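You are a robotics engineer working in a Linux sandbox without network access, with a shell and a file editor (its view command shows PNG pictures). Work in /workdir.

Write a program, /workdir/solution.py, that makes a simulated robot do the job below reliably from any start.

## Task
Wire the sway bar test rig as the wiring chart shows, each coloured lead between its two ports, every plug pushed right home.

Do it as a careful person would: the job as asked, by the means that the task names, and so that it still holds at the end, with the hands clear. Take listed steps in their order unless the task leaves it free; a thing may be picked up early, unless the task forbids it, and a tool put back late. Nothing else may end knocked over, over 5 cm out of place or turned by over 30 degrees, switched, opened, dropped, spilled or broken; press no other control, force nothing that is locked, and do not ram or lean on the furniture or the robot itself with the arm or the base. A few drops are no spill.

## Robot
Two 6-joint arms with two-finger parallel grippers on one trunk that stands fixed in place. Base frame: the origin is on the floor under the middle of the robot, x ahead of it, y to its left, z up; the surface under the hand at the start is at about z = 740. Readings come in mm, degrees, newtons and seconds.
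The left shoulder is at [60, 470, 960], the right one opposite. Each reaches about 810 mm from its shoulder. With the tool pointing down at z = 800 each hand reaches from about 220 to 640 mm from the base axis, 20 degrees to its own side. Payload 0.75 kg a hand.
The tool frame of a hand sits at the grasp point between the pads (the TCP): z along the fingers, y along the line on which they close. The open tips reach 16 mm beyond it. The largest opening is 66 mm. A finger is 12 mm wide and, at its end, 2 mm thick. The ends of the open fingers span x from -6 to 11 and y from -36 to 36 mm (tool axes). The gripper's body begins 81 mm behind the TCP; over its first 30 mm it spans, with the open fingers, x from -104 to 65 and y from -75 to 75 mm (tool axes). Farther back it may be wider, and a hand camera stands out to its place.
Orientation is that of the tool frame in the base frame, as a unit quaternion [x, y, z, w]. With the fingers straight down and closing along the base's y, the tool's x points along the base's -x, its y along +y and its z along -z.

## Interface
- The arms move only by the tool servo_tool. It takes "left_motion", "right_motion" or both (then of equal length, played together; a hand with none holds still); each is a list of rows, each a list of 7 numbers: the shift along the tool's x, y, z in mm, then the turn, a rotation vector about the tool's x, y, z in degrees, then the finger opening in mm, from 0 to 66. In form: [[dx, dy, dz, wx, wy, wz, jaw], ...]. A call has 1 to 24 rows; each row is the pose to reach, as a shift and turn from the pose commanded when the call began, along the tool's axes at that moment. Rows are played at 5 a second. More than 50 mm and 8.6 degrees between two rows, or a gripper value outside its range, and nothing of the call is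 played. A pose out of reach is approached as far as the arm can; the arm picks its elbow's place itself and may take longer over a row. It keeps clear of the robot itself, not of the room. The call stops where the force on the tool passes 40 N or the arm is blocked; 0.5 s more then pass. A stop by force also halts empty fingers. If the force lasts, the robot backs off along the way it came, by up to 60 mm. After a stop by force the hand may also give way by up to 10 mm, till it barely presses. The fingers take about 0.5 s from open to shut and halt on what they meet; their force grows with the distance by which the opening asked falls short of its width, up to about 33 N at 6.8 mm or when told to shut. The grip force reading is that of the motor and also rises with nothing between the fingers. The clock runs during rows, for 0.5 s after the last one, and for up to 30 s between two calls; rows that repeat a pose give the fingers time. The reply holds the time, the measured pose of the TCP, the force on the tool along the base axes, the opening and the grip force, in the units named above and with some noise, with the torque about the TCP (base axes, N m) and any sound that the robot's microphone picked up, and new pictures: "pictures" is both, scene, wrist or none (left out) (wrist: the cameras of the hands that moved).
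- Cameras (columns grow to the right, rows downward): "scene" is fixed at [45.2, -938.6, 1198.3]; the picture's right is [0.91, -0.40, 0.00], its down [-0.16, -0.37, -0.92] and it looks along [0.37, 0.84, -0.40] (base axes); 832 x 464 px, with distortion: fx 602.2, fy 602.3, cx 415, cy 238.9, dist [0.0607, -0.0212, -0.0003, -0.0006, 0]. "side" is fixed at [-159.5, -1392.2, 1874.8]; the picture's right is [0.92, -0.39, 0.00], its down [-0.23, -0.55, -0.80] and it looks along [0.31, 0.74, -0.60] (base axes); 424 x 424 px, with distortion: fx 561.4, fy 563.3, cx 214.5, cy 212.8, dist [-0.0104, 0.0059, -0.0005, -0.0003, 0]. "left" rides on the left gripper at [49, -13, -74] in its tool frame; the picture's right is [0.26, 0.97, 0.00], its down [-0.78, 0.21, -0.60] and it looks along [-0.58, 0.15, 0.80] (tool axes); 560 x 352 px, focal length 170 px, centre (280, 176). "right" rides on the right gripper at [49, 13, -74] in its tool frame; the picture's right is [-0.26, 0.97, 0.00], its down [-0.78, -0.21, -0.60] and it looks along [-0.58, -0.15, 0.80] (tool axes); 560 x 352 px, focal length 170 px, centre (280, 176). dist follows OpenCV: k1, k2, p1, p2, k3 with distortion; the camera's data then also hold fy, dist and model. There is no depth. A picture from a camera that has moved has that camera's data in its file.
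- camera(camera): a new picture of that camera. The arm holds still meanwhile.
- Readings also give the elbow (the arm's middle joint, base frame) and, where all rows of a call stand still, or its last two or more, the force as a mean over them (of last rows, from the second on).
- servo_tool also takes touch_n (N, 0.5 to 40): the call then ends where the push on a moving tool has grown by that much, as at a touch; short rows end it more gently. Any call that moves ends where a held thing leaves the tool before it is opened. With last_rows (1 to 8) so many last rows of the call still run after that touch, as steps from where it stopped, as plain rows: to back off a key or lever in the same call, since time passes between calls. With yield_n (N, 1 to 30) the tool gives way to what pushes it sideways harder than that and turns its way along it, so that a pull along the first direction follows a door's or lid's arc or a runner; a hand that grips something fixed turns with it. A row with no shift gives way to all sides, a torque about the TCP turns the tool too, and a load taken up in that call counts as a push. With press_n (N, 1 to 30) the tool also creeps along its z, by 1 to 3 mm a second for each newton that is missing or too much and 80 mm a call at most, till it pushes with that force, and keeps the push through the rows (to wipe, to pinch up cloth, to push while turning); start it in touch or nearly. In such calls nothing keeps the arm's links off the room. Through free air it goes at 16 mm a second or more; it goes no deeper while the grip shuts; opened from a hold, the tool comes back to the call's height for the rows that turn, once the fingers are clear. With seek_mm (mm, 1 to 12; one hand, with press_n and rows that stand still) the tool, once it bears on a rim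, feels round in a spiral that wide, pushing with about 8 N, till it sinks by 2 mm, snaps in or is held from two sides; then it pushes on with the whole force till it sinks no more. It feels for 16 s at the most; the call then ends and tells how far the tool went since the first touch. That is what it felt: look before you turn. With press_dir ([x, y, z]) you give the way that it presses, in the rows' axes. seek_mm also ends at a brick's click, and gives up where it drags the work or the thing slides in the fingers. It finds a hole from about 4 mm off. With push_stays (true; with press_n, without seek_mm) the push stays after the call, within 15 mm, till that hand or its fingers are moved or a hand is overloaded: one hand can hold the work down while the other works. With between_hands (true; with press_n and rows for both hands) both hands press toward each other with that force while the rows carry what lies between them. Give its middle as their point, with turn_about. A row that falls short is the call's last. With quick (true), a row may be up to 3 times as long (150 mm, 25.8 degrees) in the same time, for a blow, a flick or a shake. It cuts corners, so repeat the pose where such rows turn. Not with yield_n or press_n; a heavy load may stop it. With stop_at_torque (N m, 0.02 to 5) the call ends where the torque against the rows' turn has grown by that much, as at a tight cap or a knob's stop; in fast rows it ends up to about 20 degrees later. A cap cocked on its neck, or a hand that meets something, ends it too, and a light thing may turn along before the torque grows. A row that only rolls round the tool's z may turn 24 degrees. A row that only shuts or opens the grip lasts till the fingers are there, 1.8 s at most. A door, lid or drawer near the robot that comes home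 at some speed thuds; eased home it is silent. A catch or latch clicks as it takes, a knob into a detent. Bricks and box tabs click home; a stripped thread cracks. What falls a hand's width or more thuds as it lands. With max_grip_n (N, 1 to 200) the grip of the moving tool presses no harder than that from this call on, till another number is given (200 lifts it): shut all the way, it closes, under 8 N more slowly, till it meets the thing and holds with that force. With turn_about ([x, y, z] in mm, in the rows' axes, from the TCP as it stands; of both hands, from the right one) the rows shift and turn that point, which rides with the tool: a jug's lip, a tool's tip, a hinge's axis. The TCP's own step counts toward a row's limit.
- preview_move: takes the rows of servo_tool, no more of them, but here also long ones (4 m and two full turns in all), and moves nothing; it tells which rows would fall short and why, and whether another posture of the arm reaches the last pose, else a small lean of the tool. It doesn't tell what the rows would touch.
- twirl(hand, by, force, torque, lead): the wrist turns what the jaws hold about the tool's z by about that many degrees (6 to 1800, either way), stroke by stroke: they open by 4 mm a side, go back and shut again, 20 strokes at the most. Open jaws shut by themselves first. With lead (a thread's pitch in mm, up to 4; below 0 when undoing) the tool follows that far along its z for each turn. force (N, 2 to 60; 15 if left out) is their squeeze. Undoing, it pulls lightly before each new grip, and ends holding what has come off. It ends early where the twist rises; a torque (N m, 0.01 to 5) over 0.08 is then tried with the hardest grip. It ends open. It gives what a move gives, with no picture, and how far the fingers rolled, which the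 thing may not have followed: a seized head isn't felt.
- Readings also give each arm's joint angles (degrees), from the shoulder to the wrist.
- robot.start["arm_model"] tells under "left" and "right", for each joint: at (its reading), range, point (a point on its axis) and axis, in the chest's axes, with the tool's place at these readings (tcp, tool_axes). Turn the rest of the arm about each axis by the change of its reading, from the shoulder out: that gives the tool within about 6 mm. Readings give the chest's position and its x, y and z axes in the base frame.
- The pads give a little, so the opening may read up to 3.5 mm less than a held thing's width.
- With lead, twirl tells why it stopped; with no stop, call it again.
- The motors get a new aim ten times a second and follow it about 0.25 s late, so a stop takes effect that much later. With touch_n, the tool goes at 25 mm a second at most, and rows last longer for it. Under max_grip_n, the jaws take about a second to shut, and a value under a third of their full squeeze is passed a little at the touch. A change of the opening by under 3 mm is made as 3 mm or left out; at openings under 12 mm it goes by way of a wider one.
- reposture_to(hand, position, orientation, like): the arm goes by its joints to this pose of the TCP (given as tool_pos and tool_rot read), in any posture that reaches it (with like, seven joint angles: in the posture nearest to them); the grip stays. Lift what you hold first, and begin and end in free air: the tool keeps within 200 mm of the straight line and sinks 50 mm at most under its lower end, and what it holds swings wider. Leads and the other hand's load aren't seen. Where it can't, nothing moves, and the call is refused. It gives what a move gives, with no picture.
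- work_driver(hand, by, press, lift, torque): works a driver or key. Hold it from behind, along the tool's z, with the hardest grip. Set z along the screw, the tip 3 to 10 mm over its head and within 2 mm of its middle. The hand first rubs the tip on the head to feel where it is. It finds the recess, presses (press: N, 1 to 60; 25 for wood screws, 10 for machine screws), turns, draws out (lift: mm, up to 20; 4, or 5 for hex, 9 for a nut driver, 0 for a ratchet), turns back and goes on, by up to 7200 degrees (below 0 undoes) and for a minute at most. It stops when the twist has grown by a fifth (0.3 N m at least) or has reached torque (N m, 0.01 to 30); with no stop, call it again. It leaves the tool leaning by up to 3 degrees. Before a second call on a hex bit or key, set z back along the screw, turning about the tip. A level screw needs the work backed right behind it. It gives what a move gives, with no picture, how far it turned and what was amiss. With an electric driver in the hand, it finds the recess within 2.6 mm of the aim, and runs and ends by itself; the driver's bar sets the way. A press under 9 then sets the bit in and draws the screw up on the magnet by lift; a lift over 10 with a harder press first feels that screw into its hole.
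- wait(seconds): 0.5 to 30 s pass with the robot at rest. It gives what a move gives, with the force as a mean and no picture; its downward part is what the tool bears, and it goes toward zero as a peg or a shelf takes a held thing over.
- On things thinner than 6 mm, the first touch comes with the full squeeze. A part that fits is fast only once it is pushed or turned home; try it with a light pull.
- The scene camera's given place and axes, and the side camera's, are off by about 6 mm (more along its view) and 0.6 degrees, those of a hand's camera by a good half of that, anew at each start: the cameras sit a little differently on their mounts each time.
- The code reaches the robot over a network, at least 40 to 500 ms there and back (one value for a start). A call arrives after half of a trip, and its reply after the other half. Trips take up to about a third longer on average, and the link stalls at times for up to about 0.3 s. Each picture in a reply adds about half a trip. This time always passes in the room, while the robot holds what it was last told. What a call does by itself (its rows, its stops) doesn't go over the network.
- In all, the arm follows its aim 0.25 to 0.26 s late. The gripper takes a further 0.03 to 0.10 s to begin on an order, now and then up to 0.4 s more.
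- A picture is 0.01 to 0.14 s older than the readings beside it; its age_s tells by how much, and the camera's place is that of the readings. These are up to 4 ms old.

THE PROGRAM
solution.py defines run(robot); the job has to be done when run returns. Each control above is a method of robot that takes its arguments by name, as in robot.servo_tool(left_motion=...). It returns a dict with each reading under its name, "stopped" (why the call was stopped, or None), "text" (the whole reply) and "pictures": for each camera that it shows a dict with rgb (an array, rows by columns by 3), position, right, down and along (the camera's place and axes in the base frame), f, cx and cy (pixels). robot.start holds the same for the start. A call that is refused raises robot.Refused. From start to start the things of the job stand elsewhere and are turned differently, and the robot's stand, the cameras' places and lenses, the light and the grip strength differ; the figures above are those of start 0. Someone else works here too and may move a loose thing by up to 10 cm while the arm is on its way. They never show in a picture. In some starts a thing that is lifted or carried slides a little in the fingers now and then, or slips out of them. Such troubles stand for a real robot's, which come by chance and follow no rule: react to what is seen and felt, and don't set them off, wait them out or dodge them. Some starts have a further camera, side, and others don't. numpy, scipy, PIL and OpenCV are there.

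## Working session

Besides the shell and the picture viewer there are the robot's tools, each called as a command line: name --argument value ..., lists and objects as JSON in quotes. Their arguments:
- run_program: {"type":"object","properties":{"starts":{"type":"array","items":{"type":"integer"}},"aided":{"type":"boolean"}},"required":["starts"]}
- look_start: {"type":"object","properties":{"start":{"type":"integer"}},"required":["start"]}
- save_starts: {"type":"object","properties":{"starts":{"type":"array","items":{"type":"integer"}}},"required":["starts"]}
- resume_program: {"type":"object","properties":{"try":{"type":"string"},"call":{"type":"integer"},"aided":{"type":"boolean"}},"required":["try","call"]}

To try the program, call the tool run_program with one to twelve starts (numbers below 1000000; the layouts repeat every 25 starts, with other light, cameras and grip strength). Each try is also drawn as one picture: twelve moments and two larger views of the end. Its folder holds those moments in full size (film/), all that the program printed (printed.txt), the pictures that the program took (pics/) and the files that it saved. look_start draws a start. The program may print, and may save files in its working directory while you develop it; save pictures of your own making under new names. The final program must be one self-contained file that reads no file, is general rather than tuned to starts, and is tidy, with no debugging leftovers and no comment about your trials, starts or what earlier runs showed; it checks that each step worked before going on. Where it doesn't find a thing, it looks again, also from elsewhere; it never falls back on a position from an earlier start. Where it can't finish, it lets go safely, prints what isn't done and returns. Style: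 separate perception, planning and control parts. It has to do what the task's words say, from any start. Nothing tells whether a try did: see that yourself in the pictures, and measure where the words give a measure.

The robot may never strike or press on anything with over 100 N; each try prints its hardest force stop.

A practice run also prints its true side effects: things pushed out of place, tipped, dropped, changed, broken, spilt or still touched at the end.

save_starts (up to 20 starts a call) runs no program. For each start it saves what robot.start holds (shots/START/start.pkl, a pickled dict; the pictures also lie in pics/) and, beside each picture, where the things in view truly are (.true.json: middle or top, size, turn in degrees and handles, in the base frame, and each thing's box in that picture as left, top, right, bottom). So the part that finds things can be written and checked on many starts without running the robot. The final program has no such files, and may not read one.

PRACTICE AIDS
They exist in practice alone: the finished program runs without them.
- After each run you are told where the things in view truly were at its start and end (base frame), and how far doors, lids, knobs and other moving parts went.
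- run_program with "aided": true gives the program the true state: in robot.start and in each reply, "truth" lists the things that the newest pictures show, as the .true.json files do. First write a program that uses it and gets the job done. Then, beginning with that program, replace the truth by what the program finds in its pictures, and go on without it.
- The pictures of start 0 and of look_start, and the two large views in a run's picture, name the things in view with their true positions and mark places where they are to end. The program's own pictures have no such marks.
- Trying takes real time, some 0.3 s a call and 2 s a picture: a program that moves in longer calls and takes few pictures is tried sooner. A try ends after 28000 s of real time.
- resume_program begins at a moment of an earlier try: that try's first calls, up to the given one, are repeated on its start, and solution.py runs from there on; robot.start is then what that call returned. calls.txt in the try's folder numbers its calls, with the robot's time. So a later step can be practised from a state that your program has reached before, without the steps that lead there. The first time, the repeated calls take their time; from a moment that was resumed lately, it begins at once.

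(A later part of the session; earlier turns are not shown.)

```bash
cd /workdir; wc -l src/*; cat src/a_geometry.py src/b_calib.py
```

```text
  128 src/a_geometry.py
  208 src/b_calib.py
  273 src/c_plugs.py
   63 src/c_wiring.py
  290 src/d_plan.py
   26 src/dbg.py
  257 src/e_arm.py
  383 src/f_job.py
 1628 total
"""Wires the sway bar test rig as its chart shows.

The file has five parts: geometry, perception, planning, control, and the job that joins them.
Lengths are in mm, angles in degrees and forces in N; places are in the base frame unless noted.
"""
import itertools
from collections import Counter
from contextlib import suppress
from dataclasses import dataclass, field

import cv2
import numpy as np
from scipy import ndimage
from scipy.optimize import least_squares
from scipy.spatial.transform import Rotation

# ======================================================================================
# Geometry
# ======================================================================================

X, Y, Z = np.eye(3)
SIDES = {"left": 1, "right": -1}
REAL_JOINTS = [0, 1, 3, 4, 5, 6]


def turn(vector):
    """The rotation matrix of a rotation vector."""
    return cv2.Rodrigues(np.radians(np.asarray(vector, float)))[0]


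def turn_vector(matrix):
    """The rotation vector of a rotation matrix."""
    return Rotation.from_matrix(matrix).as_rotvec(degrees=True)


def length(vector):
    return np.linalg.norm(vector, axis=-1)


def unit(vector):
    return vector / np.maximum(length(vector), 1e-9)[..., None]


def box_corners(xs, ys, zs):
    return np.array(list(itertools.product(xs, ys, zs)), float)


class Pose:
    """A place and its axes. `a @ b` carries a pose or points b from a's frame into a's parent's."""

    def __init__(self, p=(0, 0, 0), R=np.eye(3)):
        self.p, self.R = np.array(p, float), R

    def __matmul__(self, other):
        if isinstance(other, Pose):
            return Pose(self.R @ other.p + self.p, self.R @ other.R)
        return np.asarray(other, float) @ self.R.T + self.p

    def inverse(self):
        return Pose(-self.R.T @ self.p, self.R.T)

    def shifted(self, shift):
        return Pose(self.p + shift, self.R)

    def toward(self, other, share):
        """The pose that lies this share of the way to another."""
        return Pose(self.p + share * (other.p - self.p), self.R @ turn(share * turn_vector(self.R.T @ other.R)))

    @property
    def heading(self):
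        return np.degrees(np.arctan2(self.R[1, 0], self.R[0, 0]))

    @property
    def pitch(self):
        return np.degrees(np.arcsin(np.clip(self.R[2, 0], -1, 1)))


def lying(place, heading, pitch=0.0):
    """The pose whose x axis has this heading and rises by this pitch."""
    return Pose(place, turn(heading * Z) @ turn(-pitch * Y))


def hand_pose(place, heading=0.0, tilt=20.0, roll=0.0):
    """A tool pose with the fingers down, their tips tilted forward and rolled about the heading."""
    return Pose(place, turn(heading * Z) @ turn(roll * X) @ turn(-tilt * Y) @ np.diag([-1.0, 1.0, -1.0]))


class Kinematics:
    """One arm's chain of joints."""

    def __init__(self, model, chest):
        self.points = chest @ np.array(model["point"])[REAL_JOINTS]
        self.axes = unit(np.array(model["axis"])[REAL_JOINTS] @ chest.R.T)
        self.rest = np.array(model["at"])[REAL_JOINTS]
        self.limits = np.array(model["range"])[REAL_JOINTS]
        self.tool = chest @ Pose(model["tcp"], Rotation.from_matrix(np.transpose(model["tool_axes"])).as_matrix())

    def _chain(self, joints):
        moved, axes, points = Pose(), [], []
        for axis, point, angle in zip(self.axes, self.points, joints - self.rest):
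            axes.append(moved.R @ axis)
            points.append(moved @ point)
            R = turn(axis * angle)
            moved = moved @ Pose(point - R @ point, R)
        return moved @ self.tool, np.array(axes), np.array(points)

    def forward(self, joints):
        return self._chain(joints)[0]

    def inverse(self, pose, joints):
        """The joint angles, near the given ones, that come closest to a tool pose."""
        joints = np.array(joints, float)
        for _ in range(40):
            tool, axes, points = self._chain(joints)
            error = np.r_[pose.p - tool.p, 3 * turn_vector(pose.R @ tool.R.T)]
            if abs(error).max() < 0.01:
                break
            jacobian = np.c_[np.radians(np.cross(axes, tool.p - points)), 3 * axes].T
            change = np.linalg.solve(jacobian.T @ jacobian + 0.01 * np.eye(6), jacobian.T @ error)
            joints += change * min(1, 15 / max(abs(change).max(), 1e-9))
        return joints

    def torques(self, joints, force, place):
        """The joint torques (N m) with which the tool exerts a force at a place."""
        _, axes, points = self._chain(joints)
        return np.cross(axes, place - points) @ force / 1000


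# ======================================================================================
# Perception: pictures, the rig, and how the arms and their cameras truly sit
# ======================================================================================

# The rig's frame lies in the middle of its row of sockets, with x pointing into the boxes.
SOCKET_Y = 300.0 - np.array([0, 45, 125, 170, 215, 260, 340, 385, 430, 475, 555, 600])
SOCKETS = SOCKET_Y[:, None] * Y
SOCKET_HEIGHT = 35.0
RING_RADIUS, HOLE_RADIUS = 8.0, 2.7
RIG_BOUNDS = np.array([(-1.5, -338, -SOCKET_HEIGHT - 1), (90, 338, 42)])

# A finger in the tool frame, with y counted outward from its pad: two convex parts, and two straight edges.
FINGER_BLADE = np.array([[-3, 0.5, 16], [-3, 2.5, 16], [8, 0.5, 16], [8, 2.7, 16],
                         [-28, 7.5, -54], [-20, 26, -40], [20, 5, -39], [18.5, 26, -38]])
FINGER_ROOT = np.array([[20, 5, -39], [19.5, 26, -38], [26, 6, -44], [26, 28, -44], [28, 7, -52], [28, 30, -52],
                        [-28, 7.5, -54], [-25, 30, -54], [-22, 8, -81], [19, 8, -81], [22, 42, -81], [-22, 42, -81]])
FINGER_EDGES = np.array([[[-4.8, 1.1, 10], [-26.7, 7.3, -50]], [[9.0, 4.7, 11], [17.8, 23.0, -32]]])


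def on_finger(points, finger, gap):
    """Points of a finger (+1 or -1) in the tool frame, at this opening."""
    return (points + gap / 2 * Y) * [1, finger, 1]


class Picture:
    """A hand camera's picture. `camera` is where it was taken from: x right, y down, z along."""

    def __init__(self, data, tool, joints, gap):
        self.rgb = np.asarray(data["rgb"], np.float32)
        self.focal, self.centre = data["f"], np.array([data["cx"], data["cy"]]) - 0.5
        self.joints, self.gap, self.tool = joints, gap, tool
        self.camera = Pose(data["position"], np.transpose([data["right"], data["down"], data["along"]]))
        self.given_mount = tool.inverse() @ self.camera

    def project(self, points, camera=None):
        seen = (camera or self.camera).inverse() @ points
        return self.focal * seen[..., :2] / np.maximum(seen[..., 2:], 1.0) + self.centre

    def sample(self, image, pixels):
        pixels = pixels.astype(np.float32)
        return cv2.remap(image, pixels[..., 0], pixels[..., 1], cv2.INTER_LINEAR)

    def on_plane(self, pixels, point, normal):
        """Where the rays through some pixels meet a plane."""
        rays = np.c_[(pixels - self.centre) / self.focal, np.ones(len(pixels))] @ self.camera.R.T
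        return self.camera.p + rays * ((point - self.camera.p) @ normal / (rays @ normal))[:, None]

    def shows(self, pixels, margin=0):
        size = np.array(self.rgb.shape[1::-1])
        return ((pixels >= margin) & (pixels <= size - 1 - margin)).all(-1)

    def covered_by(self, solids, margin=0):
        """The mask of the pixels that some convex solids cover."""
        mask = np.zeros(self.rgb.shape[:2], np.uint8)
        for corners in solids:
            if ((corners - self.camera.p) @ self.camera.R[:, 2] > 1).all():
                outline = cv2.convexHull(np.rint(16 * self.project(corners).clip(-2e4, 2e4)).astype(np.int32))
                cv2.fillConvexPoly(mask, outline, 1, shift=4)
        return cv2.dilate(mask, np.ones((3, 3), np.uint8), iterations=margin) > 0

    def fingers(self):
        return [self.tool @ on_finger(part, finger, self.gap) for finger in (1, -1)
                for part in (FINGER_BLADE, FINGER_ROOT)]


class Calibration:
    """An arm's joint offsets (6), the turn (3) and shift (3) of its camera's mount, and the lean of its stand (2)."""

    SPREAD = np.array([3.0] * 6 + [0.4] * 3 + [3.0] * 3 + [0.4] * 2)

    def __init__(self, kinematics, values=0 * SPREAD):
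        self.kinematics, self.values = kinematics, values
        shoulder = kinematics.points[1]
        self.stand = Pose(shoulder, turn([*values[12:], 0])) @ Pose(-shoulder)

    def tool(self, joints):
        """Where the tool truly is at these joint readings."""
        return self.stand @ self.kinematics.forward(joints + self.values[:6])

    def joints(self, tool, near):
        """The joint readings at which the tool truly is at this pose."""
        return self.kinematics.inverse(self.stand.inverse() @ tool, near + self.values[:6]) - self.values[:6]

    def mount(self, picture):
        given = picture.given_mount
        return Pose(given.p + self.values[9:12], turn(self.values[6:9]) @ given.R)

    def camera(self, picture):
        return self.tool(picture.joints) @ self.mount(picture)

    def place(self, picture):
        """Gives a picture the true poses of its tool and camera."""
        picture.tool, picture.camera = self.tool(picture.joints), self.camera(picture)
        return picture


def peak_offset(before, peak, after):
    return 0.5 * (before - after) / min(before - 2 * peak + after, -1e-9)


def find_rings(picture, rig, middle=0.0, reach=(480, 80), least=0.72):
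    """The pixels of the white socket rings in a part of the rig's face."""
    step, half = 0.7, 17
    radius = np.hypot(*np.mgrid[-half:half + 1, -half:half + 1]) * step
    ring = np.clip((RING_RADIUS - radius) / step + 0.5, 0, 1) * np.clip((radius - HOLE_RADIUS) / step + 0.5, 0, 1)
    ring = cv2.GaussianBlur(ring.astype(np.float32), (0, 0), 0.9 / step)
    zs, ys = np.mgrid[-reach[1]:reach[1]:step, middle - reach[0]:middle + reach[0]:step]
    face = picture.sample(picture.rgb.min(2), picture.project(rig @ np.dstack([0 * ys, ys, zs])))
    score = cv2.matchTemplate(face, ring, cv2.TM_CCOEFF_NORMED)
    found = []
    for i, j in np.argwhere((score == ndimage.maximum_filter(score, 15)) & (score > least)):
        inner = 0 < i < score.shape[0] - 1 and 0 < j < score.shape[1] - 1
        if inner and face[i:i + 2 * half, j:j + 2 * half].std() > 6:
            found.append([0, ys[0, j + half] + step * peak_offset(*score[i, j - 1:j + 2]),
                          zs[i + half, 0] + step * peak_offset(*score[i - 1:i + 2, j])])
    pixels = picture.project(rig @ np.reshape(found, (-1, 3)))
    pixels = pixels[picture.shows(pixels, 8)]
    columns, rows = np.rint(pixels).astype(int).T
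    return pixels[~picture.covered_by(picture.fingers(), 6)[rows, columns]]


def name_rings_by_pattern(picture, pixels, rig):
    """Pairs (socket, pixel), from the uneven spacing of the sockets; none where that is in doubt."""
    if len(pixels) < 5:
        return []
    first, second = np.array(list(itertools.permutations(range(len(pixels)), 2))).T
    upper, lower = np.array(list(itertools.combinations(range(12), 2))).T
    scores = {}
    for swing in np.arange(-9, 10, 3):
        face = rig @ Pose(R=turn(swing * Z))
        local = face.inverse() @ picture.on_plane(pixels, face.p, face.R[:, 0])
        rings = local[:, 1] + 1j * local[:, 2]
        scale = (rings[second] - rings[first])[:, None] / (SOCKET_Y[lower] - SOCKET_Y[upper])
        for pair, span in np.argwhere(abs(scale - 1) < 0.35):
            along = (rings - rings[first[pair]]) / scale[pair, span] + SOCKET_Y[upper[span]]
            distance = abs(along[:, None] - SOCKET_Y)
            near = np.flatnonzero(distance.min(1) < 4)
            naming = tuple(zip(distance.argmin(1)[near], near))
            shift = abs(rings[near] - along[near]).mean()
            score = (1 - (distance.min(1)[near] / 4) ** 2).sum() - (shift / 120) ** 2
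            scores[naming] = max(score, scores.get(naming, score))
    best = max(scores, key=scores.get, default=())
    rival = max((score for naming, score in scores.items() if not set(naming) & set(best)), default=0)
    return [(socket, pixels[i]) for socket, i in best] if len(best) >= 5 and scores[best] > rival + 0.5 else []


def name_rings_by_place(picture, pixels, rig, tolerance=12.0):
    """Pairs (socket, pixel) of the rings that lie where a socket is expected."""
    distance = length(picture.on_plane(pixels, rig.p, rig.R[:, 0])[:, None] - rig @ SOCKETS)
    return [(row.argmin(), pixel) for row, pixel in zip(distance, pixels) if row.min() < tolerance]


def count_explained(picture, named, rig, calibration):
    """How many of a picture's named rings lie right where a rig's pose and a calibration put them."""
    expected = picture.project(rig @ SOCKETS[[socket for socket, _ in named]], calibration.camera(picture))
    return (length(expected - [pixel for _, pixel in named]) < 0.8).sum()


def find_finger_edges(pictures):
    """Triples (finger, edge, pixels) along the fingers' outlines, which stay sharp in the pictures' mean."""
    picture, grey = pictures[0], np.mean([p.rgb.mean(2) for p in pictures], axis=0)
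    shares, offsets = np.linspace(0, 1, 30), np.arange(-30, 30.1, 0.5)
    steps = np.arange(len(offsets))
    lines = np.rint(steps[:, None, None] + (steps - steps[:, None])[..., None] * shares).astype(int)
    found = []
    for finger, edge in itertools.product((1, -1), FINGER_EDGES):
        start, end, inside = picture.project(on_finger(np.r_[edge, [[0, 8, -15]]], finger, picture.gap),
                                             picture.given_mount)
        normal = unit(end - start)[::-1] * [1, -1]
        normal *= np.sign((start - inside) @ normal)
        pixels = start + shares[:, None] * (end - start)
        profile = picture.sample(grey, pixels[:, None] + offsets[:, None] * normal)
        rise = np.maximum(ndimage.gaussian_filter1d(profile, 2.5, axis=1, order=1), 1e-3)
        support = np.sqrt(rise)[np.arange(len(shares)), lines].sum(-1)
        line = lines[np.unravel_index(support.argmax(), support.shape)]
        weight = rise ** 3 * (abs(steps - line[:, None]) <= 4)
        found.append((finger, edge, pixels + (weight @ offsets / weight.sum(1))[:, None] * normal))
    return found


def adjust(calibrations, rig, sightings, edges):
    """Fits both arms' calibrations and the rig's pose to what was seen.

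    sightings: triples (side, picture, named rings); edges: for each side, a picture and its finger edges.
    """
    def unpack(values):
        fitted = {side: Calibration(calibrations[side].kinematics, part)
                  for side, part in zip(SIDES, np.split(values[4:], 2))}
        return fitted, lying(values[:3], values[3])

    def misfit(values):
        fitted, pose = unpack(values)
        parts = [values[4:] / np.tile(Calibration.SPREAD, 2), [(values[2] - rig.p[2]) / 2]]
        for side, picture, named in sightings:
            expected = picture.project(pose @ SOCKETS[[socket for socket, _ in named]], fitted[side].camera(picture))
            parts.append((expected - [pixel for _, pixel in named]).ravel() / 0.2)
        for side, (picture, found) in edges.items():
            for finger, edge, pixels in found:
                start, end = picture.project(on_finger(edge, finger, picture.gap), fitted[side].mount(picture))
                parts.append((pixels[::3] - start) @ (unit(end - start)[::-1] * [1, -1]) / 0.6)
        return np.concatenate(parts)

    values = np.concatenate([rig.p, [rig.heading]] + [calibrations[side].values for side in SIDES])
    for loss in ("soft_l1", "cauchy"):
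        values = least_squares(misfit, values, loss=loss, f_scale=2, max_nfev=25, ftol=1e-4).x
    return unpack(values)
```

```bash
cd /workdir; cat src/d_plan.py
```

```text
# ======================================================================================
# Planning
# ======================================================================================

EASY_POSTURE = np.array([35.0, 25, 90, 0, 65, 35])
COMFORT = np.array([[-70, 120], [-60, 66], [22, 152], [-130, 130], [14, 120], [-165, 165]])
OPEN, PAD_DEPTH, BODY_END = 66.0, 10.0, -16.0
USUAL_HOLD = (hand_pose(-4 * X) @ Pose(-PAD_DEPTH * Z)).inverse()  # a plug's pose in the tool's frame
RIG_SKIN = np.array([[x, y, z] for y in np.arange(-334, 335, 6.0)
                     for x, z in [(0, z) for z in range(-35, 40, 6)] + [(x, 40) for x in range(0, 91, 10)]])
PLUG_TOP = box_corners(range(-16, 13, 4), (-7, 0, 7), [7])
PLUG_SKIN = np.concatenate([PLUG_TOP, PLUG_TOP - 14 * Z, box_corners(range(-44, -16, 4), (-3, 3), [3])])


def comfortable(joints):
    return ((joints > COMFORT[:, 0]) & (joints < COMFORT[:, 1])).all()


def reaches(calibration, tool):
    """Whether an arm takes a tool pose well clear of its limits."""
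    if length(tool @ (-200 * Z) - calibration.kinematics.points[1]) > 630:
        return False
    joints = calibration.joints(tool, EASY_POSTURE)
    return comfortable(joints) and length(calibration.tool(joints).p - tool.p) < 0.5


def clearance(tool, opening, points):
    """About how far the hand stays from some points."""
    local = tool.inverse() @ points
    x, y, z = local.T
    up = 16 - z
    fingers = np.max([-up, abs(x - 2) - np.minimum(6 + 0.36 * up, 28), 0.9 * (abs(y) - opening / 2 - 3 - 0.45 * up)], 0)
    body = np.max([z + 81, abs(x + 20) - 85, abs(y) - 75], 0)
    return np.min([fingers, body, length(local - (49, 0, -74)) - 30], initial=np.inf)


def headroom(held):
    """How far the fingers stay off the rig's top edge when a plug that they hold so is home; below 0, they meet it."""
    return clearance(at_socket(Pose(), 6) @ held.inverse(), 14, RIG_SKIN)


@dataclass
class Seat:
    """What is known of a plug in its socket."""

    snapped: bool = False  # it was heard to snap in, and has not shown well out since
    home: bool = False     # and nothing casts doubt on its being right home
    depth: float = None    # how deep its pin shows


@dataclass
class Bench:
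    """What is known of the work."""

    rig: Pose
    wiring: list = None                                # each socket's colour
    loose: list = field(default_factory=list)          # the plugs on the table
    filled: dict = field(default_factory=dict)         # the sockets that hold their plug, each with its Seat
    presses: Counter = field(default_factory=Counter)  # how often each socket's plug was gripped anew
    layouts: Counter = field(default_factory=Counter)  # how often a plug of each colour was laid out
    failed: list = field(default_factory=list)         # the plugs, as they lay, that could not be taken up

    def unfinished(self):
        return [socket for socket in range(12) if not self.filled.get(socket, Seat()).home]

    def obstacles(self):
        seated = [at_socket(self.rig, socket) @ PLUG_SKIN for socket in self.filled]
        return np.concatenate([self.rig @ RIG_SKIN, *seated])

    def empty(self, colour):
        return [socket for socket in range(12) if self.wiring[socket] == colour and socket not in self.filled]

    def missing(self):
        """How many plugs are neither in a socket nor known to lie somewhere."""
        return 12 - len(self.filled) - len(self.loose)

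    def failures(self, plug):
        return sum(other.colour == plug.colour and length(other.pose.p - plug.pose.p) < 20 for other in self.failed)

    def view(self, picture):
        """A view of the table, without the plugs that stick in the rig."""
        return View(picture, self.rig, [at_socket(self.rig, socket) @ PLUG_SPACE for socket in self.filled])

    def update(self, view):
        """Replaces what was known of the loose plugs in a view by what it shows."""
        loose = []
        for colour in filter(self.empty, COLOURS):
            found = find_plugs(view, colour, self.rig)
            found += [Plug(colour, plug.pose, 0.98 * plug.match, plug.area, plug.clutter)
                      for plug in self.loose if plug.colour == colour and not view.shows_well(plug.pose)]
            found = sorted(distinct(found), key=lambda plug: 0.05 * self.failures(plug) - plug.trust)
            loose += found[:len(self.empty(colour))]
        self.loose = distinct(loose)


def plan_look(arm, point, distance=115.0, heading=0.0):
    """A tool pose from which the hand's camera sees a point of the table from high above, or None."""
    for tilt, roll in ((0, 0), (10, 0), (20, 0), (10, 12), (20, 12), (10, 24), (20, 24), (30, 24)):
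        axes = hand_pose(point, heading, tilt, -arm.sign * roll)
        tool = axes @ Pose((-8, 0, -distance / -axes.R[2, 2]))
        if reaches(arm.calibration, tool):
            return tool
    return None


@dataclass
class Grip:
    """A firm grip has the plug's body, pin forward; any other only serves to lay the plug out better."""

    tool: Pose
    opening: float
    cost: float = 0.0
    firm: bool = True
    crowded: bool = False                           # something lies beside the plug, between the fingers
    up: np.ndarray = field(default_factory=Z.copy)  # the way from which the fingers come


def grip_pose(plug_pose, rig, tilt, along=-4.0, lift=0.0, swing=0.0, roll=0.0):
    """The tool pose for a place along a plug, with the fingers' ends at least `lift` over the table."""
    tool = plug_pose @ hand_pose(along * X, swing, tilt, roll) @ Pose(-PAD_DEPTH * Z)
    lowest = (tool @ box_corners((-3, 8), (-8, 8), [16]))[:, 2].min()
    return tool.shifted(max(0, table_height(rig) + lift - lowest) * Z)


def grip_places(plug, bench):
    """Places along a plug for the fingers, the best first, as (cost, along, opening, crowded).

    After a failure the fingers try another place, and after more they take the boot or the cord.
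    """
    places, failures = [], bench.failures(plug)
    others = [other.pose @ PLUG_TOP for other in bench.loose if length(other.pose.p - plug.pose.p) > 12]
    x, y, _ = (plug.pose.inverse() @ np.reshape(others, (-1, 3))).T
    for along, opening in [*itertools.product((-4, -7, -1, -10, 2, 5), (26, 20)), (-22, 20), (-22, 15), (-33, 15)]:
        level = abs(AROUND_X - along) <= 8
        on_top = plug.clutter[level & (abs(AROUND_Y) <= 5)].mean()
        beside = plug.clutter[level & (abs(AROUND_Y) > 8) & (abs(AROUND_Y) <= opening / 2 + 3)].mean()
        meets_plug = ((abs(x - along) < 8) & (abs(y) < opening / 2 + 4)).any()
        cost = 6 * on_top + 4 * beside + 6 * meets_plug + 0.03 * abs(along + 4) + 0.1 * (opening < 26)
        places.append((cost + (failures if along > BODY_END else 1.5), along, opening, beside > 0.08))
    places.sort()
    return [place for place in places if failures % 2 == 0 or abs(place[1] - places[0][1]) > 5]


def plan_grip(arm, plug, bench):
    """The best grip on a loose plug, or None. Where a cord lies beside it, the fingers stay over that cord."""
    obstacles, places = bench.obstacles(), grip_places(plug, bench)
    obstacles = obstacles[length(obstacles - plug.pose.p) < 200]
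    for swing, roll in itertools.product((0, 180), (0, 18, -18)):
        tilts = [tilt for tilt in (20, 10, 30, 0, 40, -10)
                 if reaches(arm.calibration, grip_pose(plug.pose, bench.rig, tilt, -4, 10, swing, roll))]
        up, grips = (plug.pose @ hand_pose(0 * X, swing, 0, roll)).R @ -Z, []
        for (cost, along, opening, crowded), tilt in itertools.product(places, tilts):
            on_body = along > BODY_END
            tool = grip_pose(plug.pose, bench.rig, tilt, along, 4.0 * (crowded and on_body), swing, roll)
            room = 3 if swing or roll else headroom(tool.inverse() @ plug.pose)
            firm = on_body and not (swing or roll) and 0 <= tilt <= 30 and room > -7
            grips += [Grip(tool, opening, cost + 0.08 * max(0, 3 - room) + 0.5 * (not firm), firm, crowded, up)]
        for grip in sorted(grips, key=lambda grip: grip.cost):
            if min(clearance(grip.tool.shifted(height * up), grip.opening, obstacles) for height in (0, 15, 30)) > 1.5:
                return grip
    return None


def plan_roll(arm, socket, held, rig):
    """The least roll about its pin with which an arm brings a held plug home in a socket, or None."""
    for roll in -arm.sign * np.array([0, 8, 16, 22, 28]):
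        if reaches(arm.calibration, at_socket(rig, socket, PIN_LENGTH + 8, roll) @ held.inverse()):
            return roll
    return None


def burial(pose, socket, rig):
    """How far, from 0 to 1, a plug on the table lies under a socket's plug and the raised part of its cord."""
    x, y, _ = rig.inverse() @ pose.p - SOCKETS[socket]
    return np.exp(-(y / 36) ** 4) * ramp(x, -135, -70)


def hindrance(plug, socket, bench):
    """How much a plug in a socket would get in the way of the loose ones, or drag its twin along.

    A lead and the rig form a loop. A plug that lies in it and must go to a socket outside would hook its cord.
    """
    seated = at_socket(bench.rig, socket).p
    others = [other for other in bench.loose if other is not plug]
    twins = [other.pose.p for other in others if other.colour == plug.colour]
    cost = sum(length(twin - seated) for twin in twins) / 250
    cost += 4 * sum(burial(other.pose, socket, bench.rig) for other in others)
    twins += [at_socket(bench.rig, other).p for other in bench.filled if bench.wiring[other] == plug.colour]
    ends = [end[1] for end in (seated, *twins)]
    for colour in set(COLOURS) - {plug.colour}:
        inside = sum(min(ends) - 20 < other.pose.p[1] < max(ends) + 20 for other in others if other.colour == colour)
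        room = sum(min(ends) < at_socket(bench.rig, empty).p[1] < max(ends) for empty in bench.empty(colour))
        cost += 1.0 * inside + 3 * max(0, inside - room)
    return cost


@dataclass
class Move:
    """An arm takes a plug to a socket; with no socket, it lays the plug out on the table for a taker."""

    cost: float
    arm: object
    plug: Plug
    socket: int = None
    taker: object = None


def plan_move(arms, bench, busy):
    """The move that is the surest and hinders the later ones least, or None."""
    moves, clearings = [], []
    rolls = {(arm, socket): plan_roll(arm, socket, USUAL_HOLD, bench.rig)
             for arm in arms for socket in range(12) if socket not in bench.filled}
    for (arm, other), plug in itertools.product((arms, arms[::-1]), bench.loose):
        grip = plan_grip(arm, plug, bench)
        if grip is None:
            continue
        cost = grip.cost + 0.2 * (arm is not busy) + 0.5 * bench.failures(plug) + 2 * (1 - plug.trust)
        clearings.append(Move(cost + 3 * (not grip.firm), arm, plug, taker=arm))
        for socket in bench.empty(plug.colour):
            total, roll = cost + hindrance(plug, socket, bench), rolls[arm, socket]
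            if not grip.firm:
                moves.append(Move(total + 2.5, arm, plug, taker=arm))
            elif roll is not None:
                moves.append(Move(total + abs(roll) / 40, arm, plug, socket))
            elif rolls[other, socket] is not None:
                moves.append(Move(total + 2.5, arm, plug, taker=other))
    best = min(moves, key=lambda move: move.cost, default=None)
    if best is None or best.socket is None:
        return best
    first = [move for move in clearings if move.plug is not best.plug and bench.failures(move.plug) < 3
             and burial(move.plug.pose, best.socket, bench.rig) > 0.4]
    return min(first, key=lambda move: move.cost, default=best)


def plan_place(move, bench):
    """About where a plug is laid out: each further time nearer to its taker's side, since its cord draws it back."""
    y, further = move.plug.pose.p[1] * (move.taker is move.arm), 25 * (bench.layouts[move.plug.colour] % 5)
    return np.array([bench.rig.p[0] - 150, y + np.clip(200 * move.taker.sign - y, -further, further)])


def plan_spot(arm, taker, held, bench, view, near):
    """Where an arm lays a held plug on bare table so that `taker` can grip it: the tool's pose, or None.

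    Where its twin sticks in the rig, the plug points away from that, since its cord would turn it so anyway.
    """
    rig, obstacles = bench.rig, bench.obstacles()
    twins = [rig @ (SOCKETS[socket] - 220 * X) for socket in bench.filled if bench.wiring[socket] == held.colour]
    xs, ys = rig.p[0] + np.arange(-230, -50.0, 2), near[1] + np.arange(-130, 131.0, 2)
    busy = 1 - view.from_above(~view.hidden * (1 - view.things), xs, ys, table_height(rig) + 2)
    busy = 8 * cv2.GaussianBlur(busy, (0, 0), 6) + 12 * cv2.GaussianBlur(busy, (0, 0), 13)
    spots = []
    for i, j in itertools.product(range(0, len(xs), 5), range(0, len(ys), 5)):
        place = np.array([xs[i], ys[j], table_height(rig) + PLUG_HALF_WIDTH])
        cost = busy[i, j] + length(place[:2] - near) / (200 if taker is arm else 70) + 3 * ramp(xs[i] - rig.p[0], -135, -60)
        cost += sum(ramp(length(plug.pose.p - place), 70, 30) for plug in bench.loose)
        easy = sum(np.clip((place[1] - twin[1]) / 3, -45, 45) for twin in twins)
        spots += [(cost + abs(heading - easy) / 60, *place, heading) for heading in (0, 25, -25, 45, -45, 80, -80)]
    for _, *place, heading in sorted(spots)[:2000]:
        pose = lying(place, heading)
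        if all(any(reaches(taker.calibration, grip_pose(pose.shifted(aside * Y), rig, tilt)) for tilt in (20, 10, 0))
               for aside in (-25, 25)):
            for roll in (0, 10, 20):
                tool = (pose @ Pose((1 + roll / 5) * Z, turn(-arm.sign * roll * X))) @ held.pose.inverse()
                if reaches(arm.calibration, tool) and clearance(tool, 30, obstacles) > 8:
                    return tool
    return None


def plan_carry(start, held, goal, bench, height):
    """The tool's way with a plug: back out from under what lies on its front, up, and along behind the sockets."""
    rig, plug, path = bench.rig, start @ held, [start]
    if plug.p[2] < rig.p[2] - 15:
        low = start.shifted(5 * Z)
        buried = any(burial(plug, socket, rig) > 0.2 for socket in bench.filled)
        out = buried * max(0, (rig.inverse() @ plug @ (PIN_TIP * X))[0] + 50) * X
        ways = [low.shifted(-way) for way in (25 * unit(plug.R[:, 0] * [1, 1, 0]) + out, out)]
        path = [low] + [way for way in ways if clearance(way, 14, bench.obstacles()) > 3 and way.p[0] <= low.p[0]][:1]
    start, level, back = path[-1], table_height(rig) + height, rig.p[0] - 82
    path += [start.shifted(max(0, level - 15 - start.p[2]) * Z)]
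    return path + [Pose((min(pose.p[0], back), pose.p[1], level), pose.R) for pose in (start, goal)] + [goal]



def plan_retreat(tool, held, path, rig):
    """The way back along a path on which a plug has snagged, and on along the table, out from under any cord."""
    passed = path[:max(1, np.argmin([length(pose.p - tool.p) for pose in path]))]
    plug = passed[0] @ held
    low = passed[0].shifted(min(0, table_height(rig) + PLUG_HALF_WIDTH + 4 - plug.p[2]) * Z)
    return passed[::-1] + [low], low.shifted(-np.clip(plug.p[0] - rig.p[0] + 160, 0, 90) * X)
```

```bash
cd /workdir; cat src/e_arm.py
```

```text
# ======================================================================================
# Control
# ======================================================================================

JOINT_STIFFNESS = np.array([1.45, 5.5, 4.1, 1.27, 2.4, 0.25])  # N m for each degree
LEAST_JOINT_STEP = np.array([0.02, 0.02, 0.02, 0.15, 0.05, 0.15])
# Where a pin feels for its socket, sideways and upward of where that is expected.
TOUCHES = ((0, 0), (0, 3), (0, -3), (0, 6), (0, -6), (3, 0), (-3, 0), (0, 9))
# Each push has a force, a sideways sway and a rocking angle; a pin that is pushed straight tends to bind.
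FIRST_PUSHES = ((5, 6, 0), (8, 0, 3), (10, 0, 3))
FURTHER_PUSHES = ((10, 0, 3), (12, 0, 3), (14, 0, 3), (14, 6, 5), (16, 0, 5), (18, 6, 3), (20, 0, 5), (22, 0, 3),
                  (24, 0, 2))
CAUGHT_DEPTH, MOST_DEPTH = 8.0, 22.0  # beyond the second, the fingers are sliding along the plug


class Setback(Exception):
    """A step did not work out; the job looks again and goes on from what it finds."""


class Arm:
    """Moves one tool to true poses, in spite of its soft joints and their friction."""

    def __init__(self, robot, side):
        start = robot.start
        self.robot, self.side, self.sign = robot, side, SIDES[side]
        chest = Pose(start["chest position"], np.transpose(start["chest axes"]))
        self.kinematics = Kinematics(start["arm_model"][side], chest)
        self.calibration = Calibration(self.kinematics)
        # How far each joint's command has to lead it, going down (first row) and going up.
        self.lead = np.array([[-0.15, -1.1, -0.45, -0.2, -0.3, -0.2], [0.15, 0.35, 0.45, 0.2, 0.1, 0.2]])
        self._read(start)
        self.command, self.jaw, self.snapped = self.joints, OPEN, False

    def _read(self, reply):
        side = self.side
        self.reading = Pose(reply[side + "_tool_pos"], Rotation.from_quat(reply[side + "_tool_rot"]).as_matrix())
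        self.joints = self.kinematics.inverse(self.reading, np.array(reply[side + "_joint angles"])[REAL_JOINTS])
        self.gap, self.pictures = reply[side + "_finger_gap"], reply.get("pictures")

    @property
    def tool(self):
        return self.calibration.tool(self.joints)

    @property
    def holds(self):
        return self.jaw == 0 and self.gap > 2

    def raised(self, height=850.0):
        """The tool's pose, lifted to this height if it is lower."""
        tool = self.tool
        return tool.shifted(max(0, height - tool.p[2]) * Z)

    def _call(self, control, **arguments):
        try:
            reply = control(**arguments)
        except self.robot.Refused as refusal:
            raise Setback(f"a move was refused ({refusal})") from refusal
        self._read(reply)
        return reply

    def _between(self, start, goal, stride):
        """Joint commands from one to another, in steps that are short enough for a row."""
        for count in itertools.count(int(abs(goal - start).max() / 12) + 1):
            commands = np.linspace(start, goal, count + 1)
            poses = [self.kinematics.forward(joints) for joints in commands]
            steps = [first.inverse() @ second for first, second in zip(poses, poses[1:])]
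            if all(length(step.p) < stride and length(turn_vector(step.R)) < 6.5 for step in steps):
                return list(commands[1:])

    def _play(self, commands, stride=40.0, hold=0, **options):
        """Leads the joints' command through the given ones. Tells whether it got through unstopped."""
        path = [joints for start, goal in zip([self.command, *commands], commands)
                for joints in self._between(start, goal, stride)] + commands[-1:] * hold
        while path:
            origin = self.kinematics.forward(self.command).inverse()
            poses = [origin @ self.kinematics.forward(joints) for joints in path[:24]]
            rows = [[*pose.p, *turn_vector(pose.R), self.jaw] for pose in poses]
            rows = list(itertools.takewhile(lambda row: length(row[3:6]) < 90, rows))
            reply = self._call(self.robot.servo_tool, **{self.side + "_motion": np.array(rows).tolist()}, **options)
            self.snapped |= "snap" in reply["text"]
            if reply["stopped"] or "out of reach" in reply["text"]:
                dbg("STOP", reply["stopped"], [k + str(v) for k, v in reply.items() if "out of reach" in k])
                if not reply["stopped"]:
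                    self._reset_command()
                self.command = self.joints
                return False
            self.command, path = path[len(rows) - 1], path[len(rows):]
        return True

    def _reset_command(self):
        """Makes the pose that is read the commanded one."""
        self._call(self.robot.reposture_to, hand=self.side, like=np.insert(self.joints, 2, 0).tolist(),
                   position=self.reading.p.tolist(), orientation=Rotation.from_matrix(self.reading.R).as_quat().tolist())

    def _aim(self, goal, start):
        """The joint command that makes the joints go from `start` to `goal` and stay there."""
        return goal + self.lead[(goal > start).astype(int), range(6)]

    def travel(self, *poses, stride=40.0, **options):
        """Goes through some poses in free air: straight, except where that would strain the arm."""
        path, last = [self.joints], self.tool
        for pose in poses:
            count = int(length(pose.p - last.p) / (2.8 * stride)) + 1
            for share in np.linspace(0, 1, count + 1)[1:]:
                joints = self.calibration.joints(last.toward(pose, share), EASY_POSTURE)
                if comfortable(joints) or (share == 1 and pose is poses[-1]):
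                    path.append(joints)
            last = pose
        if not self._play([self._aim(goal, start) for start, goal in zip(path, path[1:])], stride, 1, **options):
            raise Setback("the arm was stopped on its way")

    def step(self, pose, learn=True):
        """Makes a short, exact move, and learns from it how much lead the joints need here."""
        goal = self.calibration.joints(pose, self.joints)
        moving = abs(goal - self.joints) > LEAST_JOINT_STEP
        which = (goal > self.joints).astype(int), np.arange(6)
        if not self._play([np.where(moving, self._aim(goal, self.joints), self.command)], stride=15):
            raise Setback("the arm met something")
        if learn:
            self.lead[which] += 0.7 * moving * np.clip(self.command - self.joints - self.lead[which], -0.6, 0.6)

    def push(self, poses, force, place):
        """Goes through some poses against what it touches, with the joints wound up for this force at this place."""
        goals = [self.calibration.joints(pose, self.joints) for pose in poses]
        ahead = self.calibration.joints(poses[0].shifted(5 * unit(force)), self.joints)
        wind = self._aim(ahead, goals[0]) - ahead + self.kinematics.torques(self.joints, force, place) / JOINT_STIFFNESS
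        return self._play([goal + wind for goal in goals], stride=8, hold=2)

    def relax(self):
        self._play([self.joints + self.lead.mean(0)], stride=20)

    def set_jaw(self, opening):
        self.jaw = opening
        self._play([self.command], hold=2)

    def look(self):
        self._play([self.command], pictures="wrist")
        return self.calibration.place(Picture(self.pictures[self.side], self.reading, self.joints, self.gap))


def close_on(arm, grip):
    """Lowers the fingers round a plug and shuts them."""
    arm.jaw = grip.opening
    arm.travel(grip.tool.shifted(16 * grip.up), stride=20)
    for height in (8, 3, 0):
        arm.step(grip.tool.shifted(height * grip.up), learn=height > 5)
    dbg("  down err", (grip.tool.inverse() @ arm.tool).p, (arm.tool.p - grip.tool.p)[2])
    if (arm.tool.p - grip.tool.p) @ grip.up > 6:
        raise Setback("the fingers came down on something")
    arm.set_jaw(0)
    dbg("  gap", arm.gap)


def let_go(arm, opening=22.0):
    """Opens the fingers and draws them off what they held."""
    arm.relax()
    arm.set_jaw(opening)
    away = arm.tool @ Pose(-30 * Z)
    arm.travel(away, away.shifted(40 * Z), stride=20)


def held_pose(tool, plug_pose):
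    """A plug's pose in the frame of the tool whose fingers have squared it up."""
    held = tool.inverse() @ plug_pose
    along, across = unit(held.R[:, 0] * [1, 0, 1]), np.sign(held.R[1, 1]) * Y
    return Pose(held.p * [1, 0, 1], np.c_[along, across, np.cross(along, across)])


class Insertion:
    """An arm's work at a socket. `entering` is the plug's pose with its pin's tip in the mouth."""

    def __init__(self, arm, entering, held):
        self.arm, self.mouth, self.held = arm, entering @ Pose(PIN_TIP * X), held @ Pose(PIN_TIP * X)
        self.stopped = arm.snapped = False

    @property
    def tip(self):
        """The pin's tip: its depth, and how far it lies beside and over the socket's axis."""
        return (self.mouth.inverse() @ self.arm.tool @ self.held).p

    def tool_at(self, depth, aside=0.0, pitch=0.0):
        return self.mouth @ Pose((depth, aside, 0), turn(pitch * Y)) @ self.held.inverse()

    def bear(self, force, sway, rock):
        """Bears on the plug along its pin, swaying it and rocking it about its tip."""
        depth = self.tip[0] + np.sign(force)
        poses = [self.tool_at(depth, way * sway, way * rock) for way in (0, 1, 1, -1, -1, 0)]
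        self.stopped = not self.arm.push(poses, force * self.mouth.R[:, 0], self.mouth @ (depth * X))
        dbg("  push", force, self.tip, "SNAP" * self.arm.snapped)
        if not self.arm.holds:
            raise Setback("the plug has slipped out of the fingers")

    def line_up(self):
        """Brings the pin's tip right in front of the mouth, then up to it."""
        for _ in range(3):
            self.arm.travel(self.tool_at(-19), stride=15)
            for depth in (-14, -10, -6):
                self.arm.step(self.tool_at(depth), learn=depth > -14)
            dbg("  lined", self.tip)
            if length(self.tip[1:]) < 1:
                break
        for depth in (-3, -1, 1, 3):
            self.arm.step(self.tool_at(depth), learn=False)
            dbg("  creep", depth, self.tip)
            if depth - self.tip[0] > 1.5:
                break

    def enter(self):
        """Feels for the socket till the pin is caught in it. Tells whether it is."""
        expected = self.mouth
        for aside, up in TOUCHES:
            self.mouth, before = expected @ Pose((0, aside, up)), np.nan
            dbg("  touch", aside, up)
            self.line_up()
            for push in FIRST_PUSHES:
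                self.bear(*push)
                depth, off_axis, _ = self.tip
                if depth > CAUGHT_DEPTH and abs(off_axis) > 5:
                    self.arm.relax()
                    raise Setback("the plug has turned in the fingers")
                if self.arm.snapped or depth > CAUGHT_DEPTH or depth > max(before + 1, CAUGHT_DEPTH - 2):
                    return True
                if depth < before + 0.7 and depth < 3:
                    break
                before = depth
            self.arm.relax()
        self.arm.travel(self.tool_at(-30), stride=15)
        return False

    def push_home(self, most, deepest=MOST_DEPTH):
        """Pushes ever harder till the plug snaps in, and once more to bed it. Tells whether it snapped."""
        for force, sway, rock in FURTHER_PUSHES:
            if self.arm.snapped:
                self.bear(force, 0, 2)
                break
            if force > most or self.tip[0] > deepest:
                break
            self.bear(force, sway, rock)
            if self.stopped:
                break
        self.arm.relax()
        return self.arm.snapped

    def draw_out(self, most):
        """Pulls with up to so much force. Tells whether the plug came out."""
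        start = self.tip[0]
        for force in range(6, most + 1, 3):
            self.bear(-force, 0, 3 * (force > 6))
            if self.stopped or self.tip[0] < start - 9:
                break
        self.arm.relax()
        if self.tip[0] > start - 9:
            return False
        self.arm.travel(self.arm.tool.shifted(-max(0, self.tip[0] + 25) * self.mouth.R[:, 0]), stride=10)
        return True
```

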